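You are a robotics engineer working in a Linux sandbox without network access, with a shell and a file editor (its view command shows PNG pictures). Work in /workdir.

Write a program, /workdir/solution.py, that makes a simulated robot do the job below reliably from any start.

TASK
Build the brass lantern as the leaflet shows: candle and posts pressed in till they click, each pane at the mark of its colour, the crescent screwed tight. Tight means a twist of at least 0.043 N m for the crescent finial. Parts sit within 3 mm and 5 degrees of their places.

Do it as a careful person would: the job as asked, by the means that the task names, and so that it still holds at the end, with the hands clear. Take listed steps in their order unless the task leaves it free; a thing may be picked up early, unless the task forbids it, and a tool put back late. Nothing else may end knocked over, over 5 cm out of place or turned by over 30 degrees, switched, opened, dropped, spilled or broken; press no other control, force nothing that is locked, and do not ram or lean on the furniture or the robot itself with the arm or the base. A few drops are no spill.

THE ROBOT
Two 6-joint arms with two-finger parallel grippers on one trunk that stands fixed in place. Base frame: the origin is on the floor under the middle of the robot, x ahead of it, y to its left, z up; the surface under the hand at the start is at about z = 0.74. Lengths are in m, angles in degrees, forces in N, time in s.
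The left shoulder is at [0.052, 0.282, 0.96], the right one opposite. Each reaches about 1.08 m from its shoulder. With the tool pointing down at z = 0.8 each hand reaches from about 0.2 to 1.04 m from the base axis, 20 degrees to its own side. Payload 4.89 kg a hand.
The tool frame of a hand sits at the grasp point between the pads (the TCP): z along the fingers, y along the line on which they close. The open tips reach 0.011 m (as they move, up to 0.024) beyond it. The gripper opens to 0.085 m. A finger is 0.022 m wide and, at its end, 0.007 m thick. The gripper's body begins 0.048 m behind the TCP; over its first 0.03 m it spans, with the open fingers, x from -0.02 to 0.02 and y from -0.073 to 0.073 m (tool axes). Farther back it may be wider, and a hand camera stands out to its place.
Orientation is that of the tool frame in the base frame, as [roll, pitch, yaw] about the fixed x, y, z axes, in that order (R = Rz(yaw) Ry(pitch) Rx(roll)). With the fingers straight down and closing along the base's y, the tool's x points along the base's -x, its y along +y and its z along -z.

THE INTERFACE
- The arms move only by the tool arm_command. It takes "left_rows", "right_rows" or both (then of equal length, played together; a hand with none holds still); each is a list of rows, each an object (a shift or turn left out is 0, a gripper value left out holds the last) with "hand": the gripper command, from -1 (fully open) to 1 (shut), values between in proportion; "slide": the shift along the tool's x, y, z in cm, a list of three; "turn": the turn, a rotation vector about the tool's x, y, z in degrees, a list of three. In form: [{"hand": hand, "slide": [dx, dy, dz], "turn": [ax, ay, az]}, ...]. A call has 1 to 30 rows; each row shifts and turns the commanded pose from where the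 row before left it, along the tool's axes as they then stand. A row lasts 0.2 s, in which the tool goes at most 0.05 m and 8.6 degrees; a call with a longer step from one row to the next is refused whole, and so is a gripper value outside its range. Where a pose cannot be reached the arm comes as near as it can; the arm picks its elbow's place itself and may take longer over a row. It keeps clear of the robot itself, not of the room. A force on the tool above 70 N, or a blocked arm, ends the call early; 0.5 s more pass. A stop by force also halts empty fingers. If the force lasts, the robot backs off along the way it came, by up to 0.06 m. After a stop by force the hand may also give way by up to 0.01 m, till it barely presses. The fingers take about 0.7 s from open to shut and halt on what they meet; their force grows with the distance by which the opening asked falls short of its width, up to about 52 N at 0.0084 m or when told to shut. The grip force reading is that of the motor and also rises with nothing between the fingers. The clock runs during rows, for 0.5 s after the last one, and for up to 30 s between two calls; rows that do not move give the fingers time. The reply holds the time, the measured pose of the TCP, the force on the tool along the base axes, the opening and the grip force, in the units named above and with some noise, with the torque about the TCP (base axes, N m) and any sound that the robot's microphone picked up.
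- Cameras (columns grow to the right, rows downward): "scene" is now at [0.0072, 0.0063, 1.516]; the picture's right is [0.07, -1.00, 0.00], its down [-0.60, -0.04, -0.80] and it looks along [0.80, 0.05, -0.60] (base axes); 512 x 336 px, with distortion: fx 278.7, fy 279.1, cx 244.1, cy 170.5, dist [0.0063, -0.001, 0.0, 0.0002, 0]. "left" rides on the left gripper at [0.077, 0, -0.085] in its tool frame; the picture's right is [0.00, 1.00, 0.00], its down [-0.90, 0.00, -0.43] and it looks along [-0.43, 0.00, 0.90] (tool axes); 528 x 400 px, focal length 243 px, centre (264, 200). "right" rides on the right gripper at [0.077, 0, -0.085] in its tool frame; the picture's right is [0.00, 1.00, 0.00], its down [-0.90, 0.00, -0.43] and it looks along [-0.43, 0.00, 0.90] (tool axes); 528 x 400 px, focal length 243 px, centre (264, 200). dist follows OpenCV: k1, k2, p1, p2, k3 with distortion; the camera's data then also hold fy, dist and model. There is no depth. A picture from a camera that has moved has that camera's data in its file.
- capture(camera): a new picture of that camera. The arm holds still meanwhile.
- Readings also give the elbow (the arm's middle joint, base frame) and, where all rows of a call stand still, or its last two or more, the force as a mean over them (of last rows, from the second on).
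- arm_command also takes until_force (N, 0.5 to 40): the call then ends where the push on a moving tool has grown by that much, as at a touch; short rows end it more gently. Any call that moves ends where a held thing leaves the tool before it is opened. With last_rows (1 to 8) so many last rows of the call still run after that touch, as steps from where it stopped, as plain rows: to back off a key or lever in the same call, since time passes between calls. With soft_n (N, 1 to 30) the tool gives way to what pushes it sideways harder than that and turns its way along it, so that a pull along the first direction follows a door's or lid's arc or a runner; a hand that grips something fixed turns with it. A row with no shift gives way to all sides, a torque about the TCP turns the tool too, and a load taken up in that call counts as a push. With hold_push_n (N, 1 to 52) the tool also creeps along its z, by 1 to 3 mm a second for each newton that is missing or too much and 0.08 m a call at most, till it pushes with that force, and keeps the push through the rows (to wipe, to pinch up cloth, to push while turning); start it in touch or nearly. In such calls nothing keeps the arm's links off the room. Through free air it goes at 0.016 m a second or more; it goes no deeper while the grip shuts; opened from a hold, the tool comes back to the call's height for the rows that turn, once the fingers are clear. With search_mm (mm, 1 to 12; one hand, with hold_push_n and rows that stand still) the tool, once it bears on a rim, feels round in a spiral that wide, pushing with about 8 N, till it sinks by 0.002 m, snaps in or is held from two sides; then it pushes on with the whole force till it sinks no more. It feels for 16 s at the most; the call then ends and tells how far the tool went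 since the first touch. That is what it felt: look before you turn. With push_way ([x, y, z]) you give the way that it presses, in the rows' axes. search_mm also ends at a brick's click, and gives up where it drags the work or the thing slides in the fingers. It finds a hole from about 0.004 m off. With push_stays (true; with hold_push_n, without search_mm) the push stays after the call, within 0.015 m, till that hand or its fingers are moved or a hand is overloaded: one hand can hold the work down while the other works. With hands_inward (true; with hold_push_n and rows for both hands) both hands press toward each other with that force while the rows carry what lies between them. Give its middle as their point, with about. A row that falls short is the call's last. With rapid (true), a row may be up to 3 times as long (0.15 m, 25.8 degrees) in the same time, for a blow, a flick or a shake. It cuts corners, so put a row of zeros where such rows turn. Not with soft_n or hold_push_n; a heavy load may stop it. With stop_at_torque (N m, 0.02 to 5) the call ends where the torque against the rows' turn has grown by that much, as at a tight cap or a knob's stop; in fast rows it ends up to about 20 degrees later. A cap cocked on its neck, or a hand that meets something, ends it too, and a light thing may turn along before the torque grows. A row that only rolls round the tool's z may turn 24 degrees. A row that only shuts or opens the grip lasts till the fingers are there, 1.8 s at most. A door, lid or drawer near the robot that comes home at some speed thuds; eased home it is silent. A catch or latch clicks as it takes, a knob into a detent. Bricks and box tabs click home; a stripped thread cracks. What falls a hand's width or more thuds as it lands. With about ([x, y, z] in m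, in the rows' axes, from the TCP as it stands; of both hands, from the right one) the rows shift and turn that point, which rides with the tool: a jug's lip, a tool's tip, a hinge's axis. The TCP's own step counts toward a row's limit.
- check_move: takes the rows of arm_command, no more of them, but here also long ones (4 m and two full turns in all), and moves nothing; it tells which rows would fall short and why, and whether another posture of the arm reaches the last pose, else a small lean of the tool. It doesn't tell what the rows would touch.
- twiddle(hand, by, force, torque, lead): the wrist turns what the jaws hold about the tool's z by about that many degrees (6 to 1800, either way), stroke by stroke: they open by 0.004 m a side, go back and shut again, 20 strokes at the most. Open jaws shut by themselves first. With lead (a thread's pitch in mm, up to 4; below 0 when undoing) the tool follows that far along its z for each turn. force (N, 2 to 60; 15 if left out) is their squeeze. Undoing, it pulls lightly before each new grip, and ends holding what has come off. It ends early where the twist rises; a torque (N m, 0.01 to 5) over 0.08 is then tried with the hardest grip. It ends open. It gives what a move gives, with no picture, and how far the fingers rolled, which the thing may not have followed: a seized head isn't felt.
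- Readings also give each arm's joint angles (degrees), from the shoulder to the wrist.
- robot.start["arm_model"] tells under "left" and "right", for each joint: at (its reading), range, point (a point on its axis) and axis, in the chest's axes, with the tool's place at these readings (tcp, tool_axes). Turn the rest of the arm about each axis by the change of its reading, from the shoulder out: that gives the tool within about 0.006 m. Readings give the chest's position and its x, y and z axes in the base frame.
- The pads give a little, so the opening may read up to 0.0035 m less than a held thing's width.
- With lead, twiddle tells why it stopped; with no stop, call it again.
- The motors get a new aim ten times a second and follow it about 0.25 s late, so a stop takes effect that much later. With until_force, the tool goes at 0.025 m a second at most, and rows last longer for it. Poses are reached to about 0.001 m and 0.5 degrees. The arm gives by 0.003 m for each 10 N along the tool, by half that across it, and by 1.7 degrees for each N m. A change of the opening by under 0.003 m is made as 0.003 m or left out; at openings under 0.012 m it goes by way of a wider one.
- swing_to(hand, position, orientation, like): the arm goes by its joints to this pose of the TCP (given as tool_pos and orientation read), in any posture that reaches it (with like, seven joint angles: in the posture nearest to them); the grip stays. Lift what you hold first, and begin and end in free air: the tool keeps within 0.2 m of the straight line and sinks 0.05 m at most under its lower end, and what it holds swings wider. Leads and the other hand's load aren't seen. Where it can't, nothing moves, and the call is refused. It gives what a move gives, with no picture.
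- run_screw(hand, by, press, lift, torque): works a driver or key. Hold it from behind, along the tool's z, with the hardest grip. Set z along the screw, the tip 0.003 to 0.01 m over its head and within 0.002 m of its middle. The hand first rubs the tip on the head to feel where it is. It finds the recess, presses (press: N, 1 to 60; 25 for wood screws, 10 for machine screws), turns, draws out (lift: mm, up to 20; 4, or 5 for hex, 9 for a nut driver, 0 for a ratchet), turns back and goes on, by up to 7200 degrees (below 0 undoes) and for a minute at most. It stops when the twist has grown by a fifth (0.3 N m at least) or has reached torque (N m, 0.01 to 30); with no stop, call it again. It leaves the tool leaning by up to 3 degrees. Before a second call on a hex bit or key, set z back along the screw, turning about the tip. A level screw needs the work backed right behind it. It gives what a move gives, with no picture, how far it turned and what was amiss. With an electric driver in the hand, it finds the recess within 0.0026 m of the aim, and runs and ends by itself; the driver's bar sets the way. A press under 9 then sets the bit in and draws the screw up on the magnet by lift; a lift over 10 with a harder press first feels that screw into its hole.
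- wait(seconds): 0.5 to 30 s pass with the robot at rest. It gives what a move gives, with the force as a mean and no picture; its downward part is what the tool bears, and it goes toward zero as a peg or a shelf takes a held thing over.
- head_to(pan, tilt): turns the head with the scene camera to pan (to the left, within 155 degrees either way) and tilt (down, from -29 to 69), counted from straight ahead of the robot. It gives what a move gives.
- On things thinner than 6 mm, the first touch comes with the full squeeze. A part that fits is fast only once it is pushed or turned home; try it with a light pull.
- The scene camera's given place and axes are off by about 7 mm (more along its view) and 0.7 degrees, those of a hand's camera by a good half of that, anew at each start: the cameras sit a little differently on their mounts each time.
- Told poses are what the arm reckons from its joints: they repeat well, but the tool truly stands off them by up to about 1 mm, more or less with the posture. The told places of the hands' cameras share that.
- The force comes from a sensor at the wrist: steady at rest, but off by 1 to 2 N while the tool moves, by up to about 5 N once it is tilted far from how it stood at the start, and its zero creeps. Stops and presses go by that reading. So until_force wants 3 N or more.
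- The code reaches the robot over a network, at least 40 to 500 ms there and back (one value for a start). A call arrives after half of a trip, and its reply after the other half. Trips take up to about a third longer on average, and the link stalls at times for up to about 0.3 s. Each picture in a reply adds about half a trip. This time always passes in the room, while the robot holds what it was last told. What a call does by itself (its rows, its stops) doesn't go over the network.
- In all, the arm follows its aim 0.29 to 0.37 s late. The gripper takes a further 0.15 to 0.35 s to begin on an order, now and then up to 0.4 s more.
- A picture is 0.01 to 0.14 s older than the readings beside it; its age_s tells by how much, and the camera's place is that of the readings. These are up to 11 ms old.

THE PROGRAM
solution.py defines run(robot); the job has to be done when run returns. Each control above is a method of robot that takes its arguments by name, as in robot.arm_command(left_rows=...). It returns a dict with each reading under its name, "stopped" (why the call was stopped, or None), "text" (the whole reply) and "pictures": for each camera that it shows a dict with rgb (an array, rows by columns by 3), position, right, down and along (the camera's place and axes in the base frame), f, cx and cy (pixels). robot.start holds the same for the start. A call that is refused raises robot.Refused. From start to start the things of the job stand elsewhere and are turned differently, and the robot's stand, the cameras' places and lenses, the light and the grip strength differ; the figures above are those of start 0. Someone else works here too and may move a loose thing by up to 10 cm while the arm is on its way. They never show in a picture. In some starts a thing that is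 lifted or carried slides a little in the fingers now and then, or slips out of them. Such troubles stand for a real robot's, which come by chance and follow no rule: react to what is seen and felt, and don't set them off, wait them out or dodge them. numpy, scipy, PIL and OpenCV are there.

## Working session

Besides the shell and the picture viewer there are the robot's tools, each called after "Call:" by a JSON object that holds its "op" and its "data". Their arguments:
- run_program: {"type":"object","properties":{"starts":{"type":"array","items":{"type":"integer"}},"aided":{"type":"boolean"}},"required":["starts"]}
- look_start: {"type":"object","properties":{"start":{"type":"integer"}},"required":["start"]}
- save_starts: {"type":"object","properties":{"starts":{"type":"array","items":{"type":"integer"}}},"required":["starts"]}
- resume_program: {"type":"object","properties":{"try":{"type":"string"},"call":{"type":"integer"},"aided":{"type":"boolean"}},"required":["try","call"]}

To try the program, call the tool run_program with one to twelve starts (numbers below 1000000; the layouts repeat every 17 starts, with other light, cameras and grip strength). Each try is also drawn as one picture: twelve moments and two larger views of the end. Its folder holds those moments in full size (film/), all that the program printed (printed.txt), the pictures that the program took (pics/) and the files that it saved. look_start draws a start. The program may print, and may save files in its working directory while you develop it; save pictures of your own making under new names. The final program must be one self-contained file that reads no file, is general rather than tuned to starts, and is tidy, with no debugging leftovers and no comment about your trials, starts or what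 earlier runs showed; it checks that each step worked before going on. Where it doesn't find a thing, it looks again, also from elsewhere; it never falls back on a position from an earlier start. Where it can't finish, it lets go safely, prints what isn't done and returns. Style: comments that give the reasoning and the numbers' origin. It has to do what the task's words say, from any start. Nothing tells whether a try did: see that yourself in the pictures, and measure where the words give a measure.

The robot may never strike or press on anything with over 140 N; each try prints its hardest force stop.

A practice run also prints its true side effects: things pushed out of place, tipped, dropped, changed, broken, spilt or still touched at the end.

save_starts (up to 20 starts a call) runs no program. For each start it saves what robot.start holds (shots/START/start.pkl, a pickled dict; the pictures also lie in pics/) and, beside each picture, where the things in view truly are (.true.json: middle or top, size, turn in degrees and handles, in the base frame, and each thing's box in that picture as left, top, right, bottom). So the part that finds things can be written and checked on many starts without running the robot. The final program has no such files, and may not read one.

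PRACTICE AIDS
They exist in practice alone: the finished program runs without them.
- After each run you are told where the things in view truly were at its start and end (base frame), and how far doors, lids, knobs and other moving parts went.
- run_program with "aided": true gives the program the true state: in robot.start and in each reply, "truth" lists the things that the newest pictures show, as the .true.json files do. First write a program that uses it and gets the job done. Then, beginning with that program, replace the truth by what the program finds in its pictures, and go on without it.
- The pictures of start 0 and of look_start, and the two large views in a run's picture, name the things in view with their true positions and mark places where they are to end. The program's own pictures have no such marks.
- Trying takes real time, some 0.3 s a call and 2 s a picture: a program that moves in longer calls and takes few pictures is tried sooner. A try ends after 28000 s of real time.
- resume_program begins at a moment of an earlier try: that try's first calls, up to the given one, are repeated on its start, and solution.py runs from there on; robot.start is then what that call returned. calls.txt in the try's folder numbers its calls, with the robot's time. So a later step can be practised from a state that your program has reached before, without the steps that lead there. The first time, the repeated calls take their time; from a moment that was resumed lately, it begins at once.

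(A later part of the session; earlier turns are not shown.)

```bash
cd /workdir && cat src/d_cell.py
```

```text
# ---------------------------------------------------------------------------------------------
# Moving: what to keep clear of, a way round it, and the calls to the robot
# ---------------------------------------------------------------------------------------------

ROOMY = 0.04  # a gap that leaves nothing to wish for
TIGHT = 0.008  # the least gap on a journey: the arm follows late and cuts corners a little
SLIDE = 0.02  # how far a part can slide down in the fingers unnoticed: they overlap it by little more
ROW_SLIDE, ROW_TURN = 0.045, 8.0  # just under the most that a row may take
ABOVE_ALL = TABLE + 0.135  # no loose part stands higher than a post in its rack
GIVE_ALONG, GIVE_ACROSS = 0.3 * MM, 0.15 * MM  # how far the arm gives for each N, from the task
NOTHING = np.zeros((0, 3))
STILL = [{}] * 3  # rows after which the force is told as a mean


def jaw_row(opening):
    return {"hand": 1 - 2 * opening / FULL_OPENING}


class NoWay(Trouble):
    """No clear way was found, and nothing has moved."""


class Arm:
    def __init__(self, name, side, start):
        self.name, self.side, self.eye = name, side, Eye(start["pictures"][name]["rgb"])
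        self.home = shift(0.55, -0.34 * side, 1.02) @ DOWN  # out of the other's way and above all things
        self.retreat = shift(0.46, -0.42 * side, 1.1) @ DOWN  # still farther out of it
        self.other = None
        self.load, self.attempts = None, 0  # the thing that it holds, and how often it has tried to put that in
        self.gripped = self.in_hand = np.eye(4)  # the load's pose in the tool frame: at the grip, and as last measured
        self.read(start)

    def read(self, reply):
        axes = Rotation.from_euler("xyz", reply[self.name + "_orientation"], degrees=True).as_matrix()
        self.tool, self.opening = pose(reply[self.name + "_tool_pos"], axes), reply[self.name + "_width"]
        self.force, self.torque = np.array(reply[self.name + "_ft_force"]), np.array(reply[self.name + "_ft_torque"])
        self.joints = joints_for(self.side, self.tool)
        self.roll = self.side * self.joints[5]  # the wrist's turn, counted about the tool's z
        if self.load:
            self.load.frame = self.tool @ self.in_hand

    def hold(self, thing):
        self.load, thing.on, self.attempts = thing, None, 0
        self.gripped = self.in_hand = inverse(self.tool) @ thing.frame

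    def reaches(self, tool):
        return within_reach(joints_for(self.side, tool))

    def balls(self, tool=None, opening=None):
        joints = self.joints if tool is None else joints_for(self.side, tool)
        return arm_balls(self.side, joints, opening or self.opening)[1]

    def cargo(self):
        """Points on the load, in the tool frame."""
        return carry(self.in_hand, self.load.shape.coarse_skin) if self.load else NOTHING

    def effort(self, tool):
        """Roughly how far it is to a pose, in m; a turn of the wrist takes as long as 0.3 m for each radian."""
        turns = np.radians(joints_for(self.side, tool) - self.joints)[3:]
        return np.hypot(np.linalg.norm(tool[:3, 3] - self.tool[:3, 3]), 0.3 * np.linalg.norm(turns))


def padded(balls):
    """The bigger a ball, the less exactly it follows the arm."""
    return np.c_[balls[:, :3], balls[:, 3] + 0.2 * np.maximum(balls[:, 3] - 4.5 * MM, 0)]


class Space:
    """What one arm has to keep clear of: table, room, things, and the other arm if its balls are given."""

    def __init__(self, cell, arm, spared=(), beside=None):
        things = [thing for thing in cell.things if thing is not arm.load and thing not in spared]
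        self.tree = cKDTree(np.vstack([cell.backdrop] + [carry(thing.frame, thing.shape.skin) for thing in things]))
        self.arm, self.floor, self.beside = arm, cell.floor, None if beside is None else padded(beside)
        now = padded(arm.balls())
        self.left = max(cell.left, (now[:, 1] + now[:, 3]).max())
        self.right = min(cell.right, (now[:, 1] - now[:, 3]).min())
        if arm.load:  # a post that topples reaches 0.11 m, and may roll on
            self.hazards = 2 * ramp(TableMap.distance_to(things), 0.11, 0) + 2 * ramp(cell.to_edge, 0.2, 0.05)

    def risk(self, tool):
        """The harm of a slip here: least when low over open cloth, more when high or near things or the edge."""
        if not self.arm.load:
            return 0
        corners = carry(tool @ self.arm.in_hand, self.arm.load.shape.corners)
        return self.hazards[TableMap.cells(corners.mean(0))] + (corners[:, 2].min() - TABLE) / 0.1

    def snags(self, tool, cargo):
        """Whether the cargo would catch on something if it had slid down in the fingers."""
        return np.isfinite(self.tree.query(carry(tool, cargo) - SLIDE * UP, distance_upper_bound=5 * MM)[0]).any()

    def gap(self, joints, opening, cargo=NOTHING):
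        """The least gap round the arm and its cargo, up to ROOMY."""
        tool, balls = arm_balls(self.arm.side, joints, opening)
        balls = np.vstack([padded(balls), np.c_[carry(tool, cargo), np.full(len(cargo), MM)]])
        centres, radii = balls[:, :3], balls[:, 3]
        gaps = [ROOMY, (centres[:, 2] - radii)[centres[:, 0] > 0.25].min(initial=9) - self.floor,
                TIGHT + (np.minimum(self.left - centres[:, 1], centres[:, 1] - self.right) - radii).min()]
        for some in (radii < 0.02, radii >= 0.02):
            distance = self.tree.query(centres[some], distance_upper_bound=ROOMY + radii[some].max())[0]
            gaps.append((distance - radii[some]).min())
        if self.beside is not None:
            gaps.append(gap_between(balls, self.beside, ROOMY))
        return min(gaps)

    def gap_at(self, tools, opening, cargo=NOTHING):
        """The least gap over some tool poses; far below zero if one is out of reach."""
        postures = [joints_for(self.arm.side, tool) for tool in tools]
        return min(self.gap(joints, opening, cargo) for joints in postures) if all(map(within_reach, postures)) else -1


def line(start, end, pace, turn_pace=ROW_TURN):
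    """Poses along the straight line after start, no farther apart than the paces."""
    distance, angle = apart(start, end)
    count, step = int(max(distance / pace, angle / turn_pace)) + 1, step_between(start, end)
    return [nudged(start, step * (k + 1) / count) for k in range(count)]


def waypoints(arm, goal, dice):
    """Joint angles by way of which a journey may go: above, behind and beside its ends, and with dice some at random.
    With a load there are low ones too, in rings round the ends and the middle."""
    tools = [arm.home]
    for end in (arm.tool, goal):
        inward = (shoulder(arm.side) - end[:3, 3]) * [1, 1, 0]
        inward /= np.linalg.norm(inward)
        for rise in (0.04, 0.11, 0.2):
            raised = (shift(*(rise * UP + pull * inward)) @ end for pull in np.arange(0, 0.2, 0.02))
            tools.append(next(filter(arm.reaches, raised), end))
        tools += [end @ shift(z=-0.08), shift(*(0.03 * UP + 0.13 * inward)) @ end, pose(arm.home[:3, 3], end[:3, :3])]
        if dice:
            tools += [nudged(shift(z=0.08) @ end, dice.normal(0, [0.08] * 3 + [0.3] * 3)) for _ in range(20)]
            tools += [shift(*(far * axis)) @ end for far in (-0.07, 0.07) for axis in (end @ arm.in_hand)[:3, :3].T]
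    for share, radius in ((0, 0.08), (0, 0.17), (0.5, 0.15), (0.5, 0.28), (1, 0.1), (1, 0.2)) if arm.load else ():
        tool = nudged(arm.tool, share * step_between(arm.tool, goal))
        drop = carry(tool, arm.cargo())[:, 2].min() - TABLE - ROOMY if radius > 0.09 else 0
        tools += [shift(*carry(turn("z", heading), [radius, 0, -drop])) @ tool for heading in range(0, 360, 45)]
    return [joints_for(arm.side, tool) for tool in tools if arm.reaches(tool)]


def route(space, goal, dice):
    """Tool poses along a short, roomy and safe way to the goal, or None. The legs are straight in the joints' angles,
    so they stay within reach; they are tested only as the search (A*) comes to need them. From a tight end the gap
    has to widen at once; a thorough search, with dice, lets it stay as tight for a hand's width."""
    arm, opening, cargo = space.arm, space.arm.opening, space.arm.cargo()
    nodes = [arm.joints, joints_for(arm.side, goal)]
    ends = [(tool, space.gap(joints, opening, cargo)) for tool, joints in zip((arm.tool, goal), nodes)]
    if not arm.reaches(goal) or ends[1][1] < 0:
        return None
    nodes += [joints for joints in waypoints(arm, goal, dice) if space.gap(joints, opening, cargo) > TIGHT]

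    def between(a, b, share):
        return nodes[a] + share * (nodes[b] - nodes[a])

    @lru_cache(None)
    def span(a, b):
        """A leg's length, and the same weighted with the risk."""
        tools = [skeleton(arm.side, between(a, b, share))[0] for share in np.linspace(0, 1, 9 if arm.load else 4)]
        steps = [np.hypot(far, 0.3 * np.radians(angle)) + 1e-6 for far, angle in map(apart, tools, tools[1:])]
        return sum(steps), sum(step * (1 + space.risk(tool)) for step, tool in zip(steps, tools[1:]))

    def length(a, b):
        return span(min(a, b), max(a, b))[0]

    def price(a, b):
        return span(min(a, b), max(a, b))[1]

    def walk(a, b):
        """A leg's cost and poses. No step is longer than the gap, so nothing is missed and tight spots are slow."""
        share, cost, tools, gap = 0, price(a, b), [], space.gap(nodes[a], opening, cargo)
        while share < 1:
            step = np.clip(gap, 5 * MM, 0.025 if arm.load else ROOMY)
            share = min(share + step / length(a, b), 1)
            tools.append(skeleton(arm.side, between(a, b, share))[0])
            gap = space.gap(between(a, b, share), opening, cargo)
            if gap < min(TIGHT, *(at_end - 1.5 * MM + 0.1 * max(apart(end, tools[-1])[0] - 0.1 * bool(dice), 0)
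                                  for end, at_end in ends)):
                return None
            cost += step * (5 * (1 - gap / ROOMY) ** 2 + 30 * space.snags(tools[-1], cargo))
        return cost, tools

    queue, ways = [(0, 0, 0, 0, [])], {}
    while queue:
        _, cost, a, b, tools = heapq.heappop(queue)
        if b in ways:
            continue
        if tools is None:
            leg = walk(a, b)
            if leg:
                heapq.heappush(queue, (cost + leg[0] + length(b, 1), cost + leg[0], a, b, leg[1]))
            continue
        ways[b] = ways[a] + ways[a][-1:] + tools if b else []  # with a pause at each corner
        if b == 1:
            return ways[b]
        for c in set(range(len(nodes))) - set(ways):
            heapq.heappush(queue, (cost + 0.05 + price(b, c) + length(c, 1), cost + 0.05, b, c, None))
    return None


class Cell:
    """The robot and what is known of the things round it."""

    def __init__(self, robot):
        self.robot = robot
        self.arms = left, right = Arm("left", -1, robot.start), Arm("right", 1, robot.start)
        left.other, right.other = right, left
        self.things, self.heard, self.to_edge = [], [], None
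        self.setbacks, self.dice = 0, np.random.default_rng(0)  # how often the present step has failed
        # Until the table has been seen: stay above all parts and short of the leaflet and the side wall.
        self.floor, self.left, self.right = ABOVE_ALL, 0.59, -0.59
        self.backdrop = np.array([(1.07 + 0.27 * up, y, TABLE + up)
                                  for y, up in product(np.arange(-0.5, 0.5, 0.01), np.arange(0, 0.3, 0.01))])

    def whim(self):
        """Added to the cost of each choice, so that a step that has failed is not repeated in just the same way."""
        return 0.15 * self.setbacks * self.dice.random()

    def group(self, thing):
        """A thing with all that stands in it."""
        return [thing] + [other for other in self.things if other.on is thing]

    def vacant(self, thing):
        """Those of a part's berths in which no other stands, each as (rack or base, pose)."""
        taken = [other.frame for other in self.things if other.on and other.kind is thing.kind and other is not thing]
        return [(stand, stand.frame @ berth) for stand, berth in thing.berths
                if all(apart(frame, stand.frame @ berth)[0] > 0.015 for frame in taken)]

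    def bed(self, thing):
        """The rack on whose top a part lies (None for the table), and the height of that."""
        for rack in (other for other in self.things if "rack" in other.name):
            size, within = rack.shape.corners.max(0), carry(inverse(rack.frame), thing.middle)
            if np.all(abs(within[:2]) < size[:2]) and thing.lowest > TABLE + size[2] - 8 * MM:
                return rack, TABLE + size[2]
        return None, TABLE

    def holder(self, thing):
        return next((arm for arm in self.arms if arm.load is thing), None)

    def view(self, arm, reply):
        return View(arm.eye, arm.tool, np.vstack([arm.balls(), arm.other.balls()]), reply["pictures"][arm.name]["rgb"])

    def look(self, arm):
        """A new picture. Any thing on the table that it belies is marked for a search."""
        view = self.view(arm, self.robot.capture(camera=arm.name))
        for thing in self.things:
            if not thing.on and not self.holder(thing) and view.belies(thing):
                thing.doubted = True
        return view

    def command(self, arm, rows, **options):
        """Plays rows, and tells whether one of the stops in the options ended them."""
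        opening = arm.opening
        for first in range(0, len(rows), 30):
            origin = arm.tool[:2, 3]
            reply = self.robot.arm_command(**{arm.name + "_rows": rows[first:first + 30]}, **options)
            self.heard.append(reply.get("heard") or "")
            for either in self.arms:
                either.read(reply)
            if reply["stopped"]:
                break
        # A stop halts the fingers, so after one they may be empty without having shut.
        emptied = reply["stopped"] and ("left the tool" in reply["stopped"] or arm.opening < opening - 3 * MM)
        for either in self.arms:
            if either.load and (either.opening < 2 * MM or either is arm and emptied):
                thing, either.load, way = either.load, None, arm.tool[:2, 3] - origin
                overrun = way * 0.03 / max(np.linalg.norm(way), 0.03)  # a stop takes effect 0.25 s late
                thing.frame = shift(*(thing.middle[:2] - overrun), TABLE) @ resting(thing.shape, thing.frame)
                thing.doubted = True
                raise Trouble(f"the {thing.name} slipped out of the {either.name} hand")
        if reply["stopped"] and not options:
            for thing in self.things:
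                pushed = np.linalg.norm(thing.middle - arm.tool[:3, 3]) < thing.shape.radius + 0.15
                thing.doubted |= pushed and not thing.on and not self.holder(thing)
            raise Trouble(f"the {arm.name} arm was stopped: {reply['stopped']}")
        return bool(reply["stopped"])

    def follow(self, arm, tools, settle=False, **options):
        """Moves through tool poses, reckoned from the measured pose so that errors don't add up."""
        rows, last = [], arm.tool
        for tool in tools:
            for ahead in line(last, tool, ROW_SLIDE):
                step, last = step_between(last, ahead), ahead
                rows.append({"slide": (100 * step[:3]).tolist(), "turn": np.degrees(step[3:]).tolist()})
        return self.command(arm, rows + (STILL if settle else []), **options)

    def glide(self, arm, goal, pace=0.012, **options):
        return self.follow(arm, line(arm.tool, goal, pace, ROW_TURN * pace / ROW_SLIDE * 2), **options)

    def trim(self, arm, goal, point):
        """Brings a point of the tool frame within 0.3 mm of its goal; friction leaves a move short by up to 1 mm."""
        for _ in range(3):
            if np.linalg.norm(carry(arm.tool, point) - carry(goal, point)) > 0.3 * MM:
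                self.glide(arm, goal)

    def jaws(self, arm, opening):
        self.command(arm, [jaw_row(opening)])

    def go(self, arm, goal, thorough=False):
        way = route(Space(self, arm, beside=arm.other.balls()), goal, self.dice if thorough else None)
        if way:
            self.follow(arm, way)
            if apart(arm.tool, goal)[0] > 0.01:
                raise Trouble(f"the {arm.name} arm fell short of its goal")
        return bool(way)

    def park(self, arm):
        return apart(arm.tool, arm.home)[0] < 0.01 or self.go(arm, arm.home) or self.go(arm, arm.home, True)

    def travel(self, arm, goal, opening=None):
        """Goes round all things to a pose, with the other arm moved aside if need be, and sets the empty jaws."""
        if opening and opening < arm.opening - 3 * MM:
            self.jaws(arm, opening)
        if not self.go(arm, goal):
            if not arm.other.load:
                self.park(arm.other)
            if not (self.go(arm, goal) or self.go(arm, goal, True)
                    or not arm.other.load and self.go(arm.other, arm.other.retreat) and self.go(arm, goal, True)):
                raise NoWay(f"there is no clear way for the {arm.name} arm")
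        if opening and opening > arm.opening + 3 * MM:
            self.jaws(arm, opening)
```

```bash
cd /workdir && cat src/e_finder.py
```

```text
# ---------------------------------------------------------------------------------------------
# Finding the things
# ---------------------------------------------------------------------------------------------

# (x, y, heading, tilt, distance) of views that show the right half of the table from several sides.
TOUR = [(0.68, -0.2, 20, -10, 0.42), (0.85, -0.25, -50, 5, 0.42), (0.98, -0.3, 0, 10, 0.38),
        (0.82, -0.25, 10, 0, 0.42), (0.85, -0.15, 55, 15, 0.4), (0.82, -0.1, 100, 0, 0.42)]
SECOND_TOUR = [(0.62, -0.05, 80, -15, 0.42), (0.65, -0.38, 0, -15, 0.42), (0.9, -0.45, -20, 5, 0.38),
               (1.0, -0.3, 35, 15, 0.36), (1.0, -0.05, 20, 15, 0.34), (0.85, -0.1, -30, -5, 0.36)]
# Shares of an outline that lie on edges: a solid in its place has 0.6 to 0.9, a misplaced one mostly under 0.3.
SURE, SUPPORTED = 0.56, 0.45
SLENDER = ("post", "pane")


class Finder:
    def __init__(self, cell):
        self.cell = cell
        self.base, post_rack, pane_rack = Thing("base"), Thing("post rack"), Thing("pane rack")
        self.posts = [Thing("post", hole, post_rack, POST_HOLES) for hole in POST_HOLES]
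        self.panes = [Thing("pane", groove, pane_rack, PANE_GROOVES) for groove in PANE_GROOVES]
        self.loose = {name: Thing(name) for name in ("crown", "dome", "candle", "finial")}
        cell.things = [self.base, post_rack, pane_rack, *self.loose.values(), *self.posts, *self.panes]
        for thing in cell.things:
            thing.doubted = not thing.on
        self.marks = None

    def views_from(self, arm, stations):
        """Pictures from those stations (point, heading, tilt, distance) to which there is a way."""
        views, space = [], Space(self.cell, arm)
        for point, heading, tilt, distance in stations:
            tool = viewpoint(point, heading * arm.side, tilt, distance)
            if not arm.load and space.gap_at([tool], FULL_OPENING) > TIGHT:
                with suppress(NoWay):
                    self.cell.travel(arm, tool, FULL_OPENING)
                    views.append(self.cell.look(arm))
        return views

    def tour(self, stations):
        views = []
        for arm in self.cell.arms:
            if not arm.other.load:
                self.cell.park(arm.other)
            views += self.views_from(arm, [((x, y * arm.side, TABLE), *rest) for x, y, *rest in stations])
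        return views

    def known(self):
        return [thing for thing in self.cell.things if not thing.doubted and not (thing.on and thing.on.doubted)]

    def doubted(self):
        return [thing for thing in self.cell.things if thing.doubted]

    def settle(self, thing, views, spread, alone=False):
        """Fits a thing, alone or with all that stands in it, to the nearest views, and gives the fitted guess."""
        views = sorted(views, key=lambda view: -view.shows(*view.project(thing.middle[None])).sum()
                       + np.linalg.norm(view.camera[:3, 3] - thing.middle))[:7]
        guess = Guess([thing] if alone else self.cell.group(thing), spread)
        things = list(dict.fromkeys(self.known() + self.cell.group(thing.on or thing)))
        fit([guess], views, things, 6, view_spread=[1] * len(views))
        guess.support *= guess.points > 40
        return guess

    def standing(self, part, views):
        """The support for a part in its berth. In a rack it counts double, as brass hardly shows against wood."""
        support = self.settle(part, views, (1.5, 1.5, 1.5, 2, 2, 2)).support
        return support if part.on is self.base else min(2 * support, 1)

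    def search(self, thing, views, table_map, enough):
        """Looks for a thing in its berths and all over the table, in each way that it can rest. Unless the best
        find has enough support the thing stays doubted, but is left there for a closer look."""
        group, trials = self.cell.group(thing), [(0, 0, thing.frame, None)]
        local = [inverse(thing.frame) @ member.frame for member in group]

        def put(frame):
            for member, within in zip(group, local):
                member.frame = frame @ within

        for rest in thing.kind.rests:
            layout = [(member.shape, rest @ within) for member, within in zip(group, local)]
            for score, spot in table_map.search(layout, thing.period if lean_of(rest) < 1 else 360):
                put(spot @ rest)
                support = self.settle(thing, views, (6, 6, 0, 0, 0, 8)).support
                trials.append((score * support ** 2, support, thing.frame, None))
        for thing.on, thing.frame in self.cell.vacant(thing):
            support = self.standing(thing, views)
            trials.append((0.5 * support ** 2 * (support > SUPPORTED), support, thing.frame, thing.on))
        _, support, frame, thing.on = max(trials, key=lambda trial: trial[0])
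        thing.doubted = support < enough
        put(frame)

    def looks_round(self, thing, distance=0.33):
        """Pictures from several sides of the place where a thing is thought to be, by the nearer hand if it can."""
        views, point = [], thing.middle
        stations = [(point, *slant, distance) for slant in ((-35, 0), (15, 15), (75, 0), (40, 25))]
        for arm in sorted(self.cell.arms, key=lambda arm: arm.side * point[1]):
            if len(views) < 3:
                views += self.views_from(arm, stations)
        return views

    def survey(self):
        """Finds all things, and reads the colours of the marks and panes."""
        cell = self.cell
        views = [cell.view(arm, cell.robot.start) for arm in cell.arms]
        for count, stations in enumerate((TOUR, None, SECOND_TOUR, None) * 2):
            if count == 4:  # someone may have moved a thing between the pictures
                views = []
                for thing in cell.things:
                    thing.doubted = not thing.on
            if stations:
                views += self.tour(stations)
            else:  # a closer look at what is missing, or else at the colours
                for thing in self.doubted() or [self.base, self.panes[0].on]:
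                    views += self.looks_round(thing)
            # Big things first: they show how the cameras sit, which sharpens the map for the small ones.
            for names in (("base",), ("post rack", "pane rack", "crown", "dome"), ("candle", "finial")):
                table_map = TableMap(views, self.known())
                for thing in self.doubted():
                    if thing.name in names:
                        self.search(thing, views, table_map, SURE if stations else SUPPORTED)
                guesses = [Guess(cell.group(thing), (4, 4, 0, 0, 0, 3)) for thing in self.known() if not thing.on]
                if guesses:
                    fit(guesses, views, self.known(), 6, mount_spread=(3, 0.4))
            if not self.doubted() and self.read_colours(views):
                cell.floor, cell.to_edge = TABLE, table_map.distance_to_edge()
                cell.backdrop = table_map.backdrop(cell.things)
                across = TableMap.YS[cell.to_edge.any(0)]  # a wall can only stand beyond the table
                cell.left, cell.right = max(cell.left, across.max()), min(cell.right, across.min())
                return
        missing = ", ".join(thing.name for thing in self.doubted())
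        raise Trouble(f"not found: {missing}" if missing else "the panes' colours don't match the marks")

    def read_colours(self, views):
        def colour(frame, ys, zs):
            points = carry(frame, [(0, y * MM, z * MM) for y, z in product(ys, zs)])
            u, v = np.hstack([view.eye.true_hues(view.rgb_at(points, self.cell.things)) for view in views])
            # With wood showing through it, blue glass comes as far as (0.6, 0.3); red begins at (1.2, -0.3).
            return 0 if len(u) < 15 else RED if np.median(u) > 0.9 else BLUE if np.median(v) > -0.2 else GREEN

        marks = [colour(self.base.frame @ turn("z", 30 + 60 * side) @ shift(60.3 * MM), range(-12, 13, 4), [28])
                 for side in range(6)]
        colours = [colour(pane.frame @ turn("z", 90), (-10, 0, 10), range(35, 90, 10)) for pane in self.panes]
        if sorted(marks) != sorted(colours) or not all(marks):
            return False
        self.marks, self.base.shape, self.base.period = marks, base_shape(tuple(marks)), 360
        for pane, stuff in zip(self.panes, colours):
            pane.colour, pane.shape = stuff, pane_shape(stuff)
        return True

    def calibrate(self):
        """Measures how each camera sits on its hand. Near and far views from several sides tell a shift from a turn."""
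        for arm in self.cell.arms:
            stations = [(-50, -12, 0.2), (0, -5, 0.33), (30, 20, 0.2), (110, -12, 0.2), (70, 0, 0.28)]
            views = self.views_from(arm, [(self.base.middle, *station) for station in stations])
            if len(views) > 2 and not self.base.doubted:
                fit([Guess([self.base], (4, 4, 0, 0, 0, 3))], views, self.known(), 8, (3, 0.4), [0.3] * len(views))

    def clear_doubts(self):
        """Finds all doubted things again. With one hand full the other may not get to see them all,
        but only the base can't wait."""
        for thing in self.cell.things:
            if thing.doubted:
                try:
                    found = self.find_again(thing)
                finally:
                    self.cell.floor = TABLE
                if not found and (thing is self.base or not any(arm.load for arm in self.cell.arms)):
                    raise Lost(f"the {thing.name} can't be found")

    def find_again(self, thing):
        """Looks for a thing that may have moved or fallen: round where it was, and then all over the table.
        Each tour begins with new pictures, as the thing may have moved on since the last."""
        cell, foot, views = self.cell, thing.frame[:3, 3], []
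        before = Guess(cell.group(thing), np.zeros(6))
        for arm in cell.arms:
            if padded(arm.balls())[:, 2].min() < ABOVE_ALL + 0.03 and not arm.load:
                cell.park(arm)
        for stations in (None, None, TOUR, None, SECOND_TOUR + TOUR, None, TOUR, None):
            cell.floor, enough = ABOVE_ALL, SUPPORTED if views and not stations else SURE
            views = self.tour(stations) if stations else views + self.looks_round(thing)
            if not views:
                continue
            thing.doubted, last = self.settle(thing, views, (3, 3, 0, 0, 0, 3)).support < SURE + 0.1, thing.frame
            # A loose post or pane that is still upright may well have dropped back into a berth.
            if thing.doubted or thing.name in SLENDER and not thing.on and lean_of(last) < 15:
                thing.doubted = True
                self.search(thing, views, TableMap(views, self.known()), enough)
                if thing.kind.depth and not thing.on:  # one of the small parts
                    poses = leaning_poses(thing, views, self.known(), cell.backdrop)
                    self.choose(thing, [thing.frame, last] + poses, views, foot)
                elif thing.doubted and "rack" in thing.name:
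                    self.take_stock(thing, views)
            lying = thing.kind.side_grip and not (thing.doubted or thing.on)
            if lying and all(other.kind.side_grip for other in self.doubted()):
                # Nothing tall is astray, so the hand can go low. Only from there do a post's two ends look different.
                cell.floor = TABLE
                near = self.looks_round(thing, 0.17)
                self.choose(thing, [thing.frame], near if len(near) > 1 else near + views, foot)
                views += near
            if not thing.doubted:
                return True
        before.undo()
        return False

    def take_stock(self, rack, views):
        """If the rack itself is where it is thought to be, the parts that aren't seen in it are to be looked for."""
        if self.settle(rack, views, np.zeros(6), alone=True).support > SUPPORTED:
            for part in self.cell.group(rack)[1:]:
                if self.standing(part, views) < SUPPORTED:
                    part.on, part.doubted = None, True

    def choose(self, thing, frames, views, foot):
        """Leaves a loose part in the best fit from some poses, each tried both ways round. A pane looks the same
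        both ways; it will have toppled away from where its foot came down."""
        flip, trials = shift(*thing.shape.middle) @ turn("y", 180) @ shift(*-thing.shape.middle), []

        def toppled_away():
            return (thing.middle - foot) @ thing.frame[:3, 2] > 0

        def best_of(starts):
            for thing.frame in starts + [start @ flip for start in starts if thing.name != "pane"]:
                guess = self.settle(thing, views, (4, 4, 4, 8, 8, 8))
                if thing.name == "pane" and not toppled_away():
                    thing.frame = thing.frame @ flip
                trials.append((guess.merit * (1.06 if toppled_away() else 1), guess.support, thing.frame))
            _, support, thing.frame = max(trials, key=lambda trial: trial[0])
            thing.doubted = support < SUPPORTED

        best_of(frames)
        for _ in range(3 if thing.name in SLENDER else 0):  # their long edges fit all along their length
            last = thing.frame
            best_of([last @ shift(z=mm * MM) for mm in (-24, -13, -6, 0, 6, 13, 24)])
            if thing.frame is last:
                break
        # Heights are seen worst. A fit that is nearly flat is laid flat; one deep in the table has come by chance.
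        ground = self.cell.bed(thing)[1]
        laid, sunk = shift(z=ground - TABLE) @ thing.laid(), max(ground - thing.lowest, 0)
        thing.doubted |= sunk > 8 * MM
        if abs(carry(laid, thing.shape.corners) - carry(thing.frame, thing.shape.corners)).max() < 3 * MM + sunk:
            thing.frame = laid

    def clear_spots(self, thing, wanted, movable=(), planned=(), pitch=7):
        """Places on the table for a thing, best first: near the wanted one, and a hand's width from the edge and
        the other things, more from tall ones. The movable things count for less, planned ones as if they were there."""
        xs, ys = np.meshgrid(TableMap.XS, TableMap.YS, indexing="ij")
        cost = 0.25 * np.hypot(xs - wanted[0], ys - wanted[1]) + 1.5 * np.maximum(0.21 - self.cell.to_edge, 0)
        cost[self.cell.to_edge < 0.11] = np.inf
        if thing is self.base:  # an arm can work on the lantern's top up to 0.84 m away, if the other can make room
            cost += 4 * np.maximum(np.hypot(xs - shoulder(1)[0], abs(ys) - shoulder(1)[1]) - 0.84, 0)
            cost += 2 * np.maximum(abs(ys) - 0.13, 0)
        else:  # within these bounds a part can be gripped whichever way it comes to lie
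            cost += np.maximum(abs(ys) - 0.3, 0) + np.maximum(abs(xs - 0.75) - 0.15, 0)
        for other in [*self.cell.things, *planned]:
            if not other.on and not self.cell.holder(other) and other is not thing:
                group = self.cell.group(other)
                distance = TableMap.distance_to(group)
                tall = any(member.middle[2] > TABLE + 0.03 for member in group)
                crowding = 2 * np.maximum(0.14 - distance, 0) + tall * np.maximum(0.19 - distance, 0)
                crowding[distance < thing.shape.radius + 0.012] = np.inf
                cost += np.minimum(crowding, 0.11) if other in movable else crowding
        xs, ys, cost = (layer[::pitch, ::pitch].ravel() for layer in (xs, ys, cost))
        return [(xs[k], ys[k]) for k in np.argsort(cost) if np.isfinite(cost[k])]
```

```bash
cd /workdir && cat dev/rec.py dev/drop3.py dev/mkresume.py dev/vw.py; ls dev
```

```text
# ---- dev only: logging and recording
import pickle,time,traceback,resource
np.set_printoptions(precision=1,suppress=True,linewidth=200)
STOP_AFTER=None
class Rec:
    def __init__(s,robot): s.r=robot; s.start=robot.start; s.Refused=robot.Refused; s.n=0; s.clock=0; s.truth=robot.start.get('truth',[]); s.last=robot.start
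    def arm_command(s,**k):
        r=s.r.arm_command(**k); s.n+=1; s.clock=r['clock']; s.last=r
        CALLS.append(dict(n=s.n,k={a:b for a,b in k.items()},r={a:b for a,b in r.items() if a not in('pictures','text','truth')}))
        odd={a:b for a,b in r.items() if not a.startswith(('left_','right_','chest','head','right joints','left joints','stopped')) and a not in('stops so far','text','truth','pictures','clock','taken')}
        if odd and odd!={'heard':'snap'}: print('ODD',odd)
        if r['stopped'] and 'as much as was asked' not in r['stopped']: log('STOP',r['stopped'][:200])
        return r
    def capture(s,**k):
        r=s.r.capture(**k); s.n+=1; s.truth=r.get('truth',[]); return r
R=None; PICS=[]; CALLS=[]
LOG=open('log.txt','w'); _print=print
def log(*a): _print('[%d %.0fs]'%(R.n,R.clock),*a,file=LOG,flush=True)
def print(*a):
    log(*a)
    if not str(a[0]).startswith('Done') or 'finial' in str(a[0]): _print('[%d]'%R.n,*a)
def state(cell): return [(t.name,t.colour,t.frame,cell.things.index(t.on) if t.on else None,t.doubted) for t in cell.things]
_view=Cell.view
def view(self,arm,reply):
    v=_view(self,arm,reply)
    PICS.append(dict(n=R.n,h=arm.name,tools={a.name:a.tool for a in self.arms},w={a.name:a.opening for a in self.arms},mount=arm.eye.mount,hue=arm.eye.cloth_hue,state=state(self),truth=R.truth,
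        load={a.name:self.things.index(a.load) for a in self.arms if a.load}))
    return v
Cell.view=view
def true_off(t):
    c=[x for x in R.truth if t.name in x['name'] and ('rack' in x['name'])==('rack' in t.name)]
    if not c: return None
    x=min(c,key=lambda x:np.linalg.norm(x['centre']-t.middle)); return ((np.array(x['centre'])-t.middle)*1e3,x['tilt'])
def mmdeg(a,b): s=step_between(a,b); return np.r_[s[:3]*1e3,np.degrees(s[3:])]
_fit=fit; LAST=[]
def fit(guesses,*a,**k):
    _fit(guesses,*a,**k); LAST.append([(g.things[0].name,g.points,round(float(g.support),2)) for g in guesses])
def wrap(cls,name,before,after):
    f=getattr(cls,name)
    def g(self,*a,**k):
        b=before(self,*a,**k); LAST.clear()
        r=f(self,*a,**k); after(self,b,r,*a,**k); return r
    setattr(cls,name,g)
no=lambda *a,**k:None
wrap(Finder,'search',no,lambda s,b,r,t,*a:log('search',t.name,'NOT FOUND' if t.doubted else t.middle*1e3,[l[0][1:] for l in LAST]))
wrap(Finder,'choose',no,lambda s,b,r,t,*a:log('choose',t.name,'NOT FOUND' if t.doubted else '',t.middle*1e3,'axis',t.frame[:3,2].round(2).tolist(),[l[0][1:] for l in LAST],'truth',true_off(t)))
wrap(Finder,'calibrate',no,lambda s,b,r:log('calib',LAST,[mmdeg(MOUNT,a.eye.mount) for a in s.cell.arms],'base',s.base.middle*1e3,true_off(s.base)))
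wrap(Finder,'survey',no,lambda s,b,r:log('survey',LAST[-1],[mmdeg(MOUNT,a.eye.mount) for a in s.cell.arms],s.marks))
wrap(Hands,'pick',lambda s,a,t,g,**k:t.frame,lambda s,b,r,a,t,g,**k:log('pick',t.name,a.name,'tilt %.0f'%(180-lean_of(a.tool)),'w %.1f'%(a.opening*1e3),LAST,'F',a.force))
wrap(Hands,'measure',lambda s,a,*k,**kk:(a.in_hand,s.finder.base.frame),lambda s,b,r,a,ref,rough,*k:log(' measure',r,'rough' if rough else 'fine',mmdeg(b[0],a.in_hand),'base',mmdeg(b[1],s.finder.base.frame)[[0,1,5]],' '.join('%d/%.2f'%l[0][1:] for l in LAST),LAST[-1][1:],'truth',true_off(a.load)))
TR=[]
_follow=Cell.follow
def follow(self,arm,tools,settle=False,**o):
    r=_follow(self,arm,tools,settle,**o)
    if settle: TR.append((arm.tool,arm.force))
    return r
Cell.follow=follow
def pre(s,a,seated,c): TR.clear(); return a.force,((a.tool@a.in_hand)[:2,3]-(seated@a.in_hand)[:2,3])*1e3 if a.load else 0
wrap(Job,'press',pre,lambda s,b,r,a,seated,c:log(' press',r,'start',b[1],' '.join('(%.1f %.1f %.1f|%.0f %.0f %.0f)'%(*(T[:3,3]-seated[:3,3])*1e3,*(F-b[0])) for T,F in TR)))
wrap(Job,'start_thread',lambda s,a,p:R.n,lambda s,b,r,a,p:log(' thread',' '.join('%s(%.1f %.1f %.1f|%.1f)'%('S' if 'search_mm' in c['k'] else 'H' if 'hold_push_n' in c['k'] else '',*(np.array(c['r'][a.name+'_tool_pos'])-p[:3,3])*1e3,c['r'][a.name+'_ft_force'][2]) for c in CALLS if c['n']>b and len(c['k'])>1)))
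wrap(Job,'check',no,lambda s,b,r,t:log(' check',t.name,LAST[:3],'truth',true_off(t)))
wrap(Hands,'close_on',no,lambda s,b,r,a,t,g:log(' close',t.name,r,[(round(c['r'][a.name+'_width']*1e3,1),c['r'][a.name+'_ft_force']) for c in CALLS[-3:]]) if not r or a.other.load else 0)
wrap(Job,'is_tight',no,lambda s,b,r,a,z:log(' tight',r,a.torque[2],z,a.tool[2,3]))
wrap(Job,'move',no,lambda s,b,r,t,sp:log('moved',t.name,t.middle*1e3))
wrap(Job,'push_home',no,lambda s,b,r,t:print('pushed home',t.name))
_done=Job.done
def done(self,step):
    _done(self,step); log('cpu %.0f mem %.0f'%(time.process_time(),resource.getrusage(0).ru_maxrss/1024))
    pickle.dump(dict(n=R.n,state=state(self.cell),marks=self.finder.marks,mounts=[a.eye.mount for a in self.cell.arms],hues=[a.eye.cloth_hue for a in self.cell.arms]),open('state_%s.pkl'%step,'wb'))
    if step==STOP_AFTER: raise SystemExit
Job.done=done
_run=run
def run(robot):
    global R; R=Rec(robot)
    try: _run(R)
    except SystemExit: pass
    except Exception: print(traceback.format_exc())
    pickle.dump(PICS,open('views.pkl','wb')); pickle.dump(CALLS,open('calls.pkl','wb'))
# ---- dev only: lets each listed part go once at a random point of its way
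DROP={'post':.25,'pane':.35,'candle':.3,'crown':.4,'dome':.6,'finial':.4}; STOP_AFTER=None
DICE=None; SEEN=set(); _go=Cell.go
def go(self,arm,goal,thorough=False):
    global DICE
    if DICE is None: DICE=np.random.default_rng(int(abs(R.start['left_tool_pos'][0]*1e4+R.start['pictures']['left']['rgb'].sum())))
    t=arm.load
    if t and id(t) not in SEEN and t.name in DROP and len(t.berths)>(t.name in('post','pane')):
        way=route(Space(self,arm,beside=arm.other.balls()),goal,self.dice if thorough else None)
        if way:
            SEEN.add(id(t))
            if DICE.random()<DROP[t.name]:
                s=np.cumsum([apart(a,b)[0] for a,b in zip([arm.tool]+way,way)]); k=int(np.searchsorted(s,DICE.random()*min(s[-1],.09 if t.name in('post','pane') and DICE.random()<.4 else 9)))
                rows,last=[],arm.tool
                for tool in way[:k+3]:
                    for ahead in line(last,tool,ROW_SLIDE):
                        step,last=step_between(last,ahead),ahead; rows.append({"slide":(100*step[:3]).tolist(),"turn":np.degrees(step[3:]).tolist()})
                rows[max(len(rows)-4,0)].update(jaw_row(arm.opening+.008))
                log('DROP',t.name,'at %d of %d (%.2f of %.2f m)'%(k,len(way),s[k],s[-1]),(way[k]@arm.in_hand)[:3,3]*1e3)
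                arm.load=None; self.command(arm,rows+[{}]*2); arm.load=t; self.jaws(arm,0); log('DROP failed')
    return _go(self,arm,goal,thorough)
Cell.go=go
_add=Job.add
def add(self,thing,seat):
    try: _add(self,thing,seat)
    except BoxedIn as e: print('BOXED',e); raise
    except Trouble as e:
        print('FAILED',thing.name,e); arm=self.cell.holder(thing)
        if arm: arm.load=None; self.cell.jaws(arm,.085)
        if thing.doubted: self.cell.things.remove(thing)
Job.add=add

_glide=Cell.glide; LIFTED=set()
def glide(self,arm,goal,pace=0.012,**o):
    import sys
    t=arm.load
    if t and DICE is not None and sys._getframe(1).f_code.co_name=='pick' and id(t) not in LIFTED and t.name in('post','pane'):
        LIFTED.add(id(t))
        if DICE.random()<.25:
            rows,last=[],arm.tool; way=line(arm.tool,goal,pace); k=int(DICE.integers(len(way)))
            for ahead in way[:k+3]:
                step,last=step_between(last,ahead),ahead; rows.append({"slide":(100*step[:3]).tolist(),"turn":np.degrees(step[3:]).tolist()})
            rows[max(len(rows)-3,0)].update(jaw_row(arm.opening+.008))
            log('DROP',t.name,'at %d of %d in the lift'%(k,len(way)))
            arm.load=None; self.command(arm,rows+[{}]*2); self.glide(arm,shift(z=.035)@arm.tool); arm.load=t; self.jaws(arm,0); log('DROP failed')
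    return _glide(self,arm,goal,pace,**o)
Cell.glide=glide
# mkresume.py RUN n  -> dev/resume.py : embeds what the program knew at that moment; define go_on(job) in a further dev file
from rp import *
import json
import base64,zlib
run,n=sys.argv[1],int(sys.argv[2]); job=replay(run,n); c=job.cell; P=[p for p in job.P if p['n']<=n]
S=dict(state=P[-1]['state'],marks=pickle.load(open(f'../runs/{run}/state_base.pkl','rb'))['marks'],eyes={p['h']:(p['mount'].tolist(),[float(x) for x in p['hue']]) for p in P},
       backdrop=c.backdrop.round(3).tolist(),to_edge=(c.to_edge*1e3).astype(np.uint8 if c.to_edge.max()<.255 else np.uint16).tolist(),lr=(float(c.left),float(c.right)))
S['state']=[(a,None if b is None else int(b),F.tolist(),on,bool(d)) for a,b,F,on,d in S['state']]; S['marks']=[int(m) for m in S['marks']]
open('resume.py','w').write('''
import base64,zlib,json
S=json.loads(zlib.decompress(base64.b64decode(%r)))
_init=Job.__init__
def init(self,robot):
    robot.start=dict(robot.start,pictures={h:robot.capture(camera=h)['pictures'][h] for h in ('left','right')}); _init(self,robot); c=self.cell; f=self.finder
    for t,(nm,col,F,on,d) in zip(c.things,S['state']):
        t.frame,t.on,t.colour,t.doubted=np.array(F),c.things[on] if on is not None else None,col,False
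        if col: t.shape=pane_shape(col)
        t.home=t.clicked=t.on is self.base
    f.marks=S['marks']; self.base.shape,self.base.period=base_shape(tuple(f.marks)),360
    for a in c.arms: a.eye.mount,a.eye.cloth_hue=np.array(S['eyes'][a.name][0]),S['eyes'][a.name][1]
    c.floor,c.backdrop,c.to_edge,(c.left,c.right)=TABLE,np.array(S['backdrop']),np.array(S['to_edge'])*MM,S['lr']
Job.__init__=init; Job.build=lambda self:go_on(self)
'''%base64.b64encode(zlib.compress(json.dumps(S).encode())).decode())
# viewer for recorded runs: python vw.py RUN n1 n2 ... [-s scale] [-c name]
from off import *
import sol
def load(run):
    P=pickle.load(open(f'/workdir/runs/{run}/views.pkl','rb'))
    F=sorted([f for f in glob.glob(f'/workdir/runs/{run}/pics/*.png') if 'scene' not in f],key=lambda f:(int(f.split('/')[-1].split('_')[0]),f))
    if len(F)!=len(P): print('pics',len(F),'views',len(P))
    for p,f in zip(P[::-1],F[::-1]): p['file']=f
    return P
def things_of(state,marks=None):
    T=[Thing(n,F) for n,c,F,on,d in state]
    for t,(n,c,F,on,d) in zip(T,state):
        t.on=T[on] if on is not None else None; t.colour=c; t.doubted=d
        if c: t.shape=pane_shape(c)
    return T
class E: pass
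def view_of(p,eyes=None):
    rgb=cv2.imdecode(p['png'],cv2.IMREAD_COLOR) if 'png' in p else cv2.imread(p['file'])[:,:,::-1].copy()
    e=eyes.setdefault(p['h'],Eye(rgb)) if eyes is not None else Eye(rgb)
    e.mount=p['mount']; e.cloth_hue=p['hue']
    B=np.vstack([arm_balls(SIDE[h],joints_for(SIDE[h],p['tools'][h]),p['w'][h])[1] for h in SIDE])
    v=View(e,p['tools'][p['h']],B,rgb); v.raw=rgb; v.n=p['n']; return v
if __name__=='__main__':
    import argparse; a=argparse.ArgumentParser(); a.add_argument('run'); a.add_argument('n',type=int,nargs='+'); a.add_argument('-s',type=int,default=1); a.add_argument('-c'); a.add_argument('-r',type=int,default=60); a.add_argument('-k',type=int,default=2); a.add_argument('--raw',action='store_true'); a.add_argument('--next',action='store_true'); a=a.parse_args()
    P=load(a.run); ims=[]
    for n in a.n:
        k=min(range(len(P)),key=lambda k:abs(P[k]['n']-n)); p=P[k]; v=view_of(p); T=things_of(p['state'])
        if a.next:
            k2=next(j for j in range(k,len(P)) if P[j]['n']>p['n']+1); q=P[k2]; T=things_of(q['state'])
            for h,i in q['load'].items(): T[i].frame=p['tools'][h]@inverse(q['tools'][h])@T[i].frame
        which=[t for t in T if t.name==a.c] if a.c else None
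        if a.c and p['load'] and any(T[i].name==a.c for i in p['load'].values()): which=[T[i] for i in p['load'].values()]
        print(p['n'],p['h'])
        if a.c:
            c=v.project(which[0].middle[None])[0][0]; lo=(np.clip(c-a.r,0,np.array([528,400])-2*a.r)*a.s).astype(int)
            im=(cv2.resize(v.raw,None,fx=a.s,fy=a.s,interpolation=cv2.INTER_CUBIC) if a.raw else overlay(v,T,which,a.s)[::-1,::-1])[lo[1]:lo[1]+2*a.r*a.s,lo[0]:lo[0]+2*a.r*a.s][::-1,::-1]
        else: im=cv2.resize(v.raw,None,fx=a.s,fy=a.s,interpolation=cv2.INTER_CUBIC)[::-1,::-1] if a.raw else overlay(v,T,None,a.s)
        ims.append(im)
    mont(ims,'/workdir/view/a.png',min(a.k,len(ims)),1)
build.py
cal0.py
cal_cam.npy
cal_mix.npy
cal_tcp.npy
calls.py
col.py
crop.py
desc.py
dragtest.py
drop.py
drop2.py
drop3.py
ed.py
ends.py
ev.py
exp_head.py
eyes15.pkl
fake.py
frec.py
goon_box.py
goon_fin.py
goon_post.py
job.pkl
kin.py
layouts
lib0.py
lib1.py
meas.pkl
mklay.py
mkresume.py
mont.py
off.py
p1.py
p2.py
p3.py
p4.py
panecols.pkl
pk.py
plan.py
reachmap.py
rec.py
rect.py
regress.py
resume.py
rp.py
sheet.py
slips.py
sol.py
solution_v11.py
solution_v15.py
solution_v8.py
src_v1
src_v10
src_v11
src_v12
src_v13
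src_v14
src_v15
src_v2
src_v3
src_v4
src_v5
src_v6
src_v7
src_v8
src_v9
st.py
st2.py
sv.py
t1.py
t10.py
t11.py
t12.py
t2.py
t20.py
t21.py
t22.py
t23.py
t24.py
t25.py
t26.py
t27.py
t28.py
t29.py
t3.py
t30.py
t31.py
t32.py
t33.py
t34.py
t35.py
t36.py
t37.py
t38.py
t39.py
t4.py
t40.py
t41.py
t42.py
t43.py
t44.py
t45.py
t5.py
t6.py
t7.py
t8.py
t9.py
t_watch.py
tq.py
truthw.py
vw.py
wt.py
x1.py
x10.py
x2.py
x3.py
x4.py
x5.py
x6.py
x7.py
x8.py
x9.py
y1.py
y2.py
y3.py
y4.py
y5.py
y6.py
zoo.py
```

```bash
cd /workdir && awk '$2>=205 && $2<=330' runs/051_start242/calls.txt | tr '\n' ';' | sed 's/ s arm_command/m/g; s/ s capture/C/g'; echo; ls runs/051_start242/pics | sort -n | awk -F_ '$1>=60 && $1<=130' | grep png | tr '\n' ' '; echo; cat runs/051_start242/pics/$(ls runs/051_start242/pics | grep json | sort -n | sed -n 50p); echo; ls runs/051_start242/film
```

```text
105 205.7m;106 207.2m;107 208.8m;108 210.3m;109 213.9m;110 215.3m;111 217.1m;112 217.1C;113 217.3C;114 219.3m;115 223.2m;116 223.3C;117 224.4m;118 226.8m;119 228.2m;120 229.5m;121 231.9m;122 235.2m;123 246.6m;124 250.4m;125 253.5m;126 255.0m;127 255.1C;128 257.6m;129 257.6C;130 260.4m;131 260.4C;132 262.7m;133 262.8C;134 270.8m;135 272.6m;136 280.3m;137 281.7m;138 281.8C;139 286.2m;140 286.3C;141 295.9m;142 298.1m;143 300.5m;144 302.3m;145 302.3C;146 304.8m;147 304.9C;148 307.6m;149 307.6C;150 309.9m;151 310.0C;152 322.2m;153 322.2C;154 325.4m;155 325.4C;156 327.9m;157 328.0C;158 329.9m;159 329.9C;
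061_left.png 063_left.png 066_left.png 071_right.png 073_right.png 076_right.png 078_right.png 080_right.png 084_left.png 095_right.png 096_left.png 111_right.png 112_left.png 116_right.png 117_left.png 
{"position": [0.6421, 0.2821, 1.1177], "right": [0.1739, 0.9848, 0.0012], "down": [0.8877, -0.1573, 0.4326], "along": [0.4262, -0.0743, -0.9016], "f": 243.0, "cx": 264.0, "cy": 200.0, "age_s": 0.108}
00_0s.png
01_56s.png
02_96s.png
03_145s.png
04_210s.png
05_302s.png
06_385s.png
07_565s.png
08_804s.png
09_1000s.png
10_1169s.png
11_1361s.png
```

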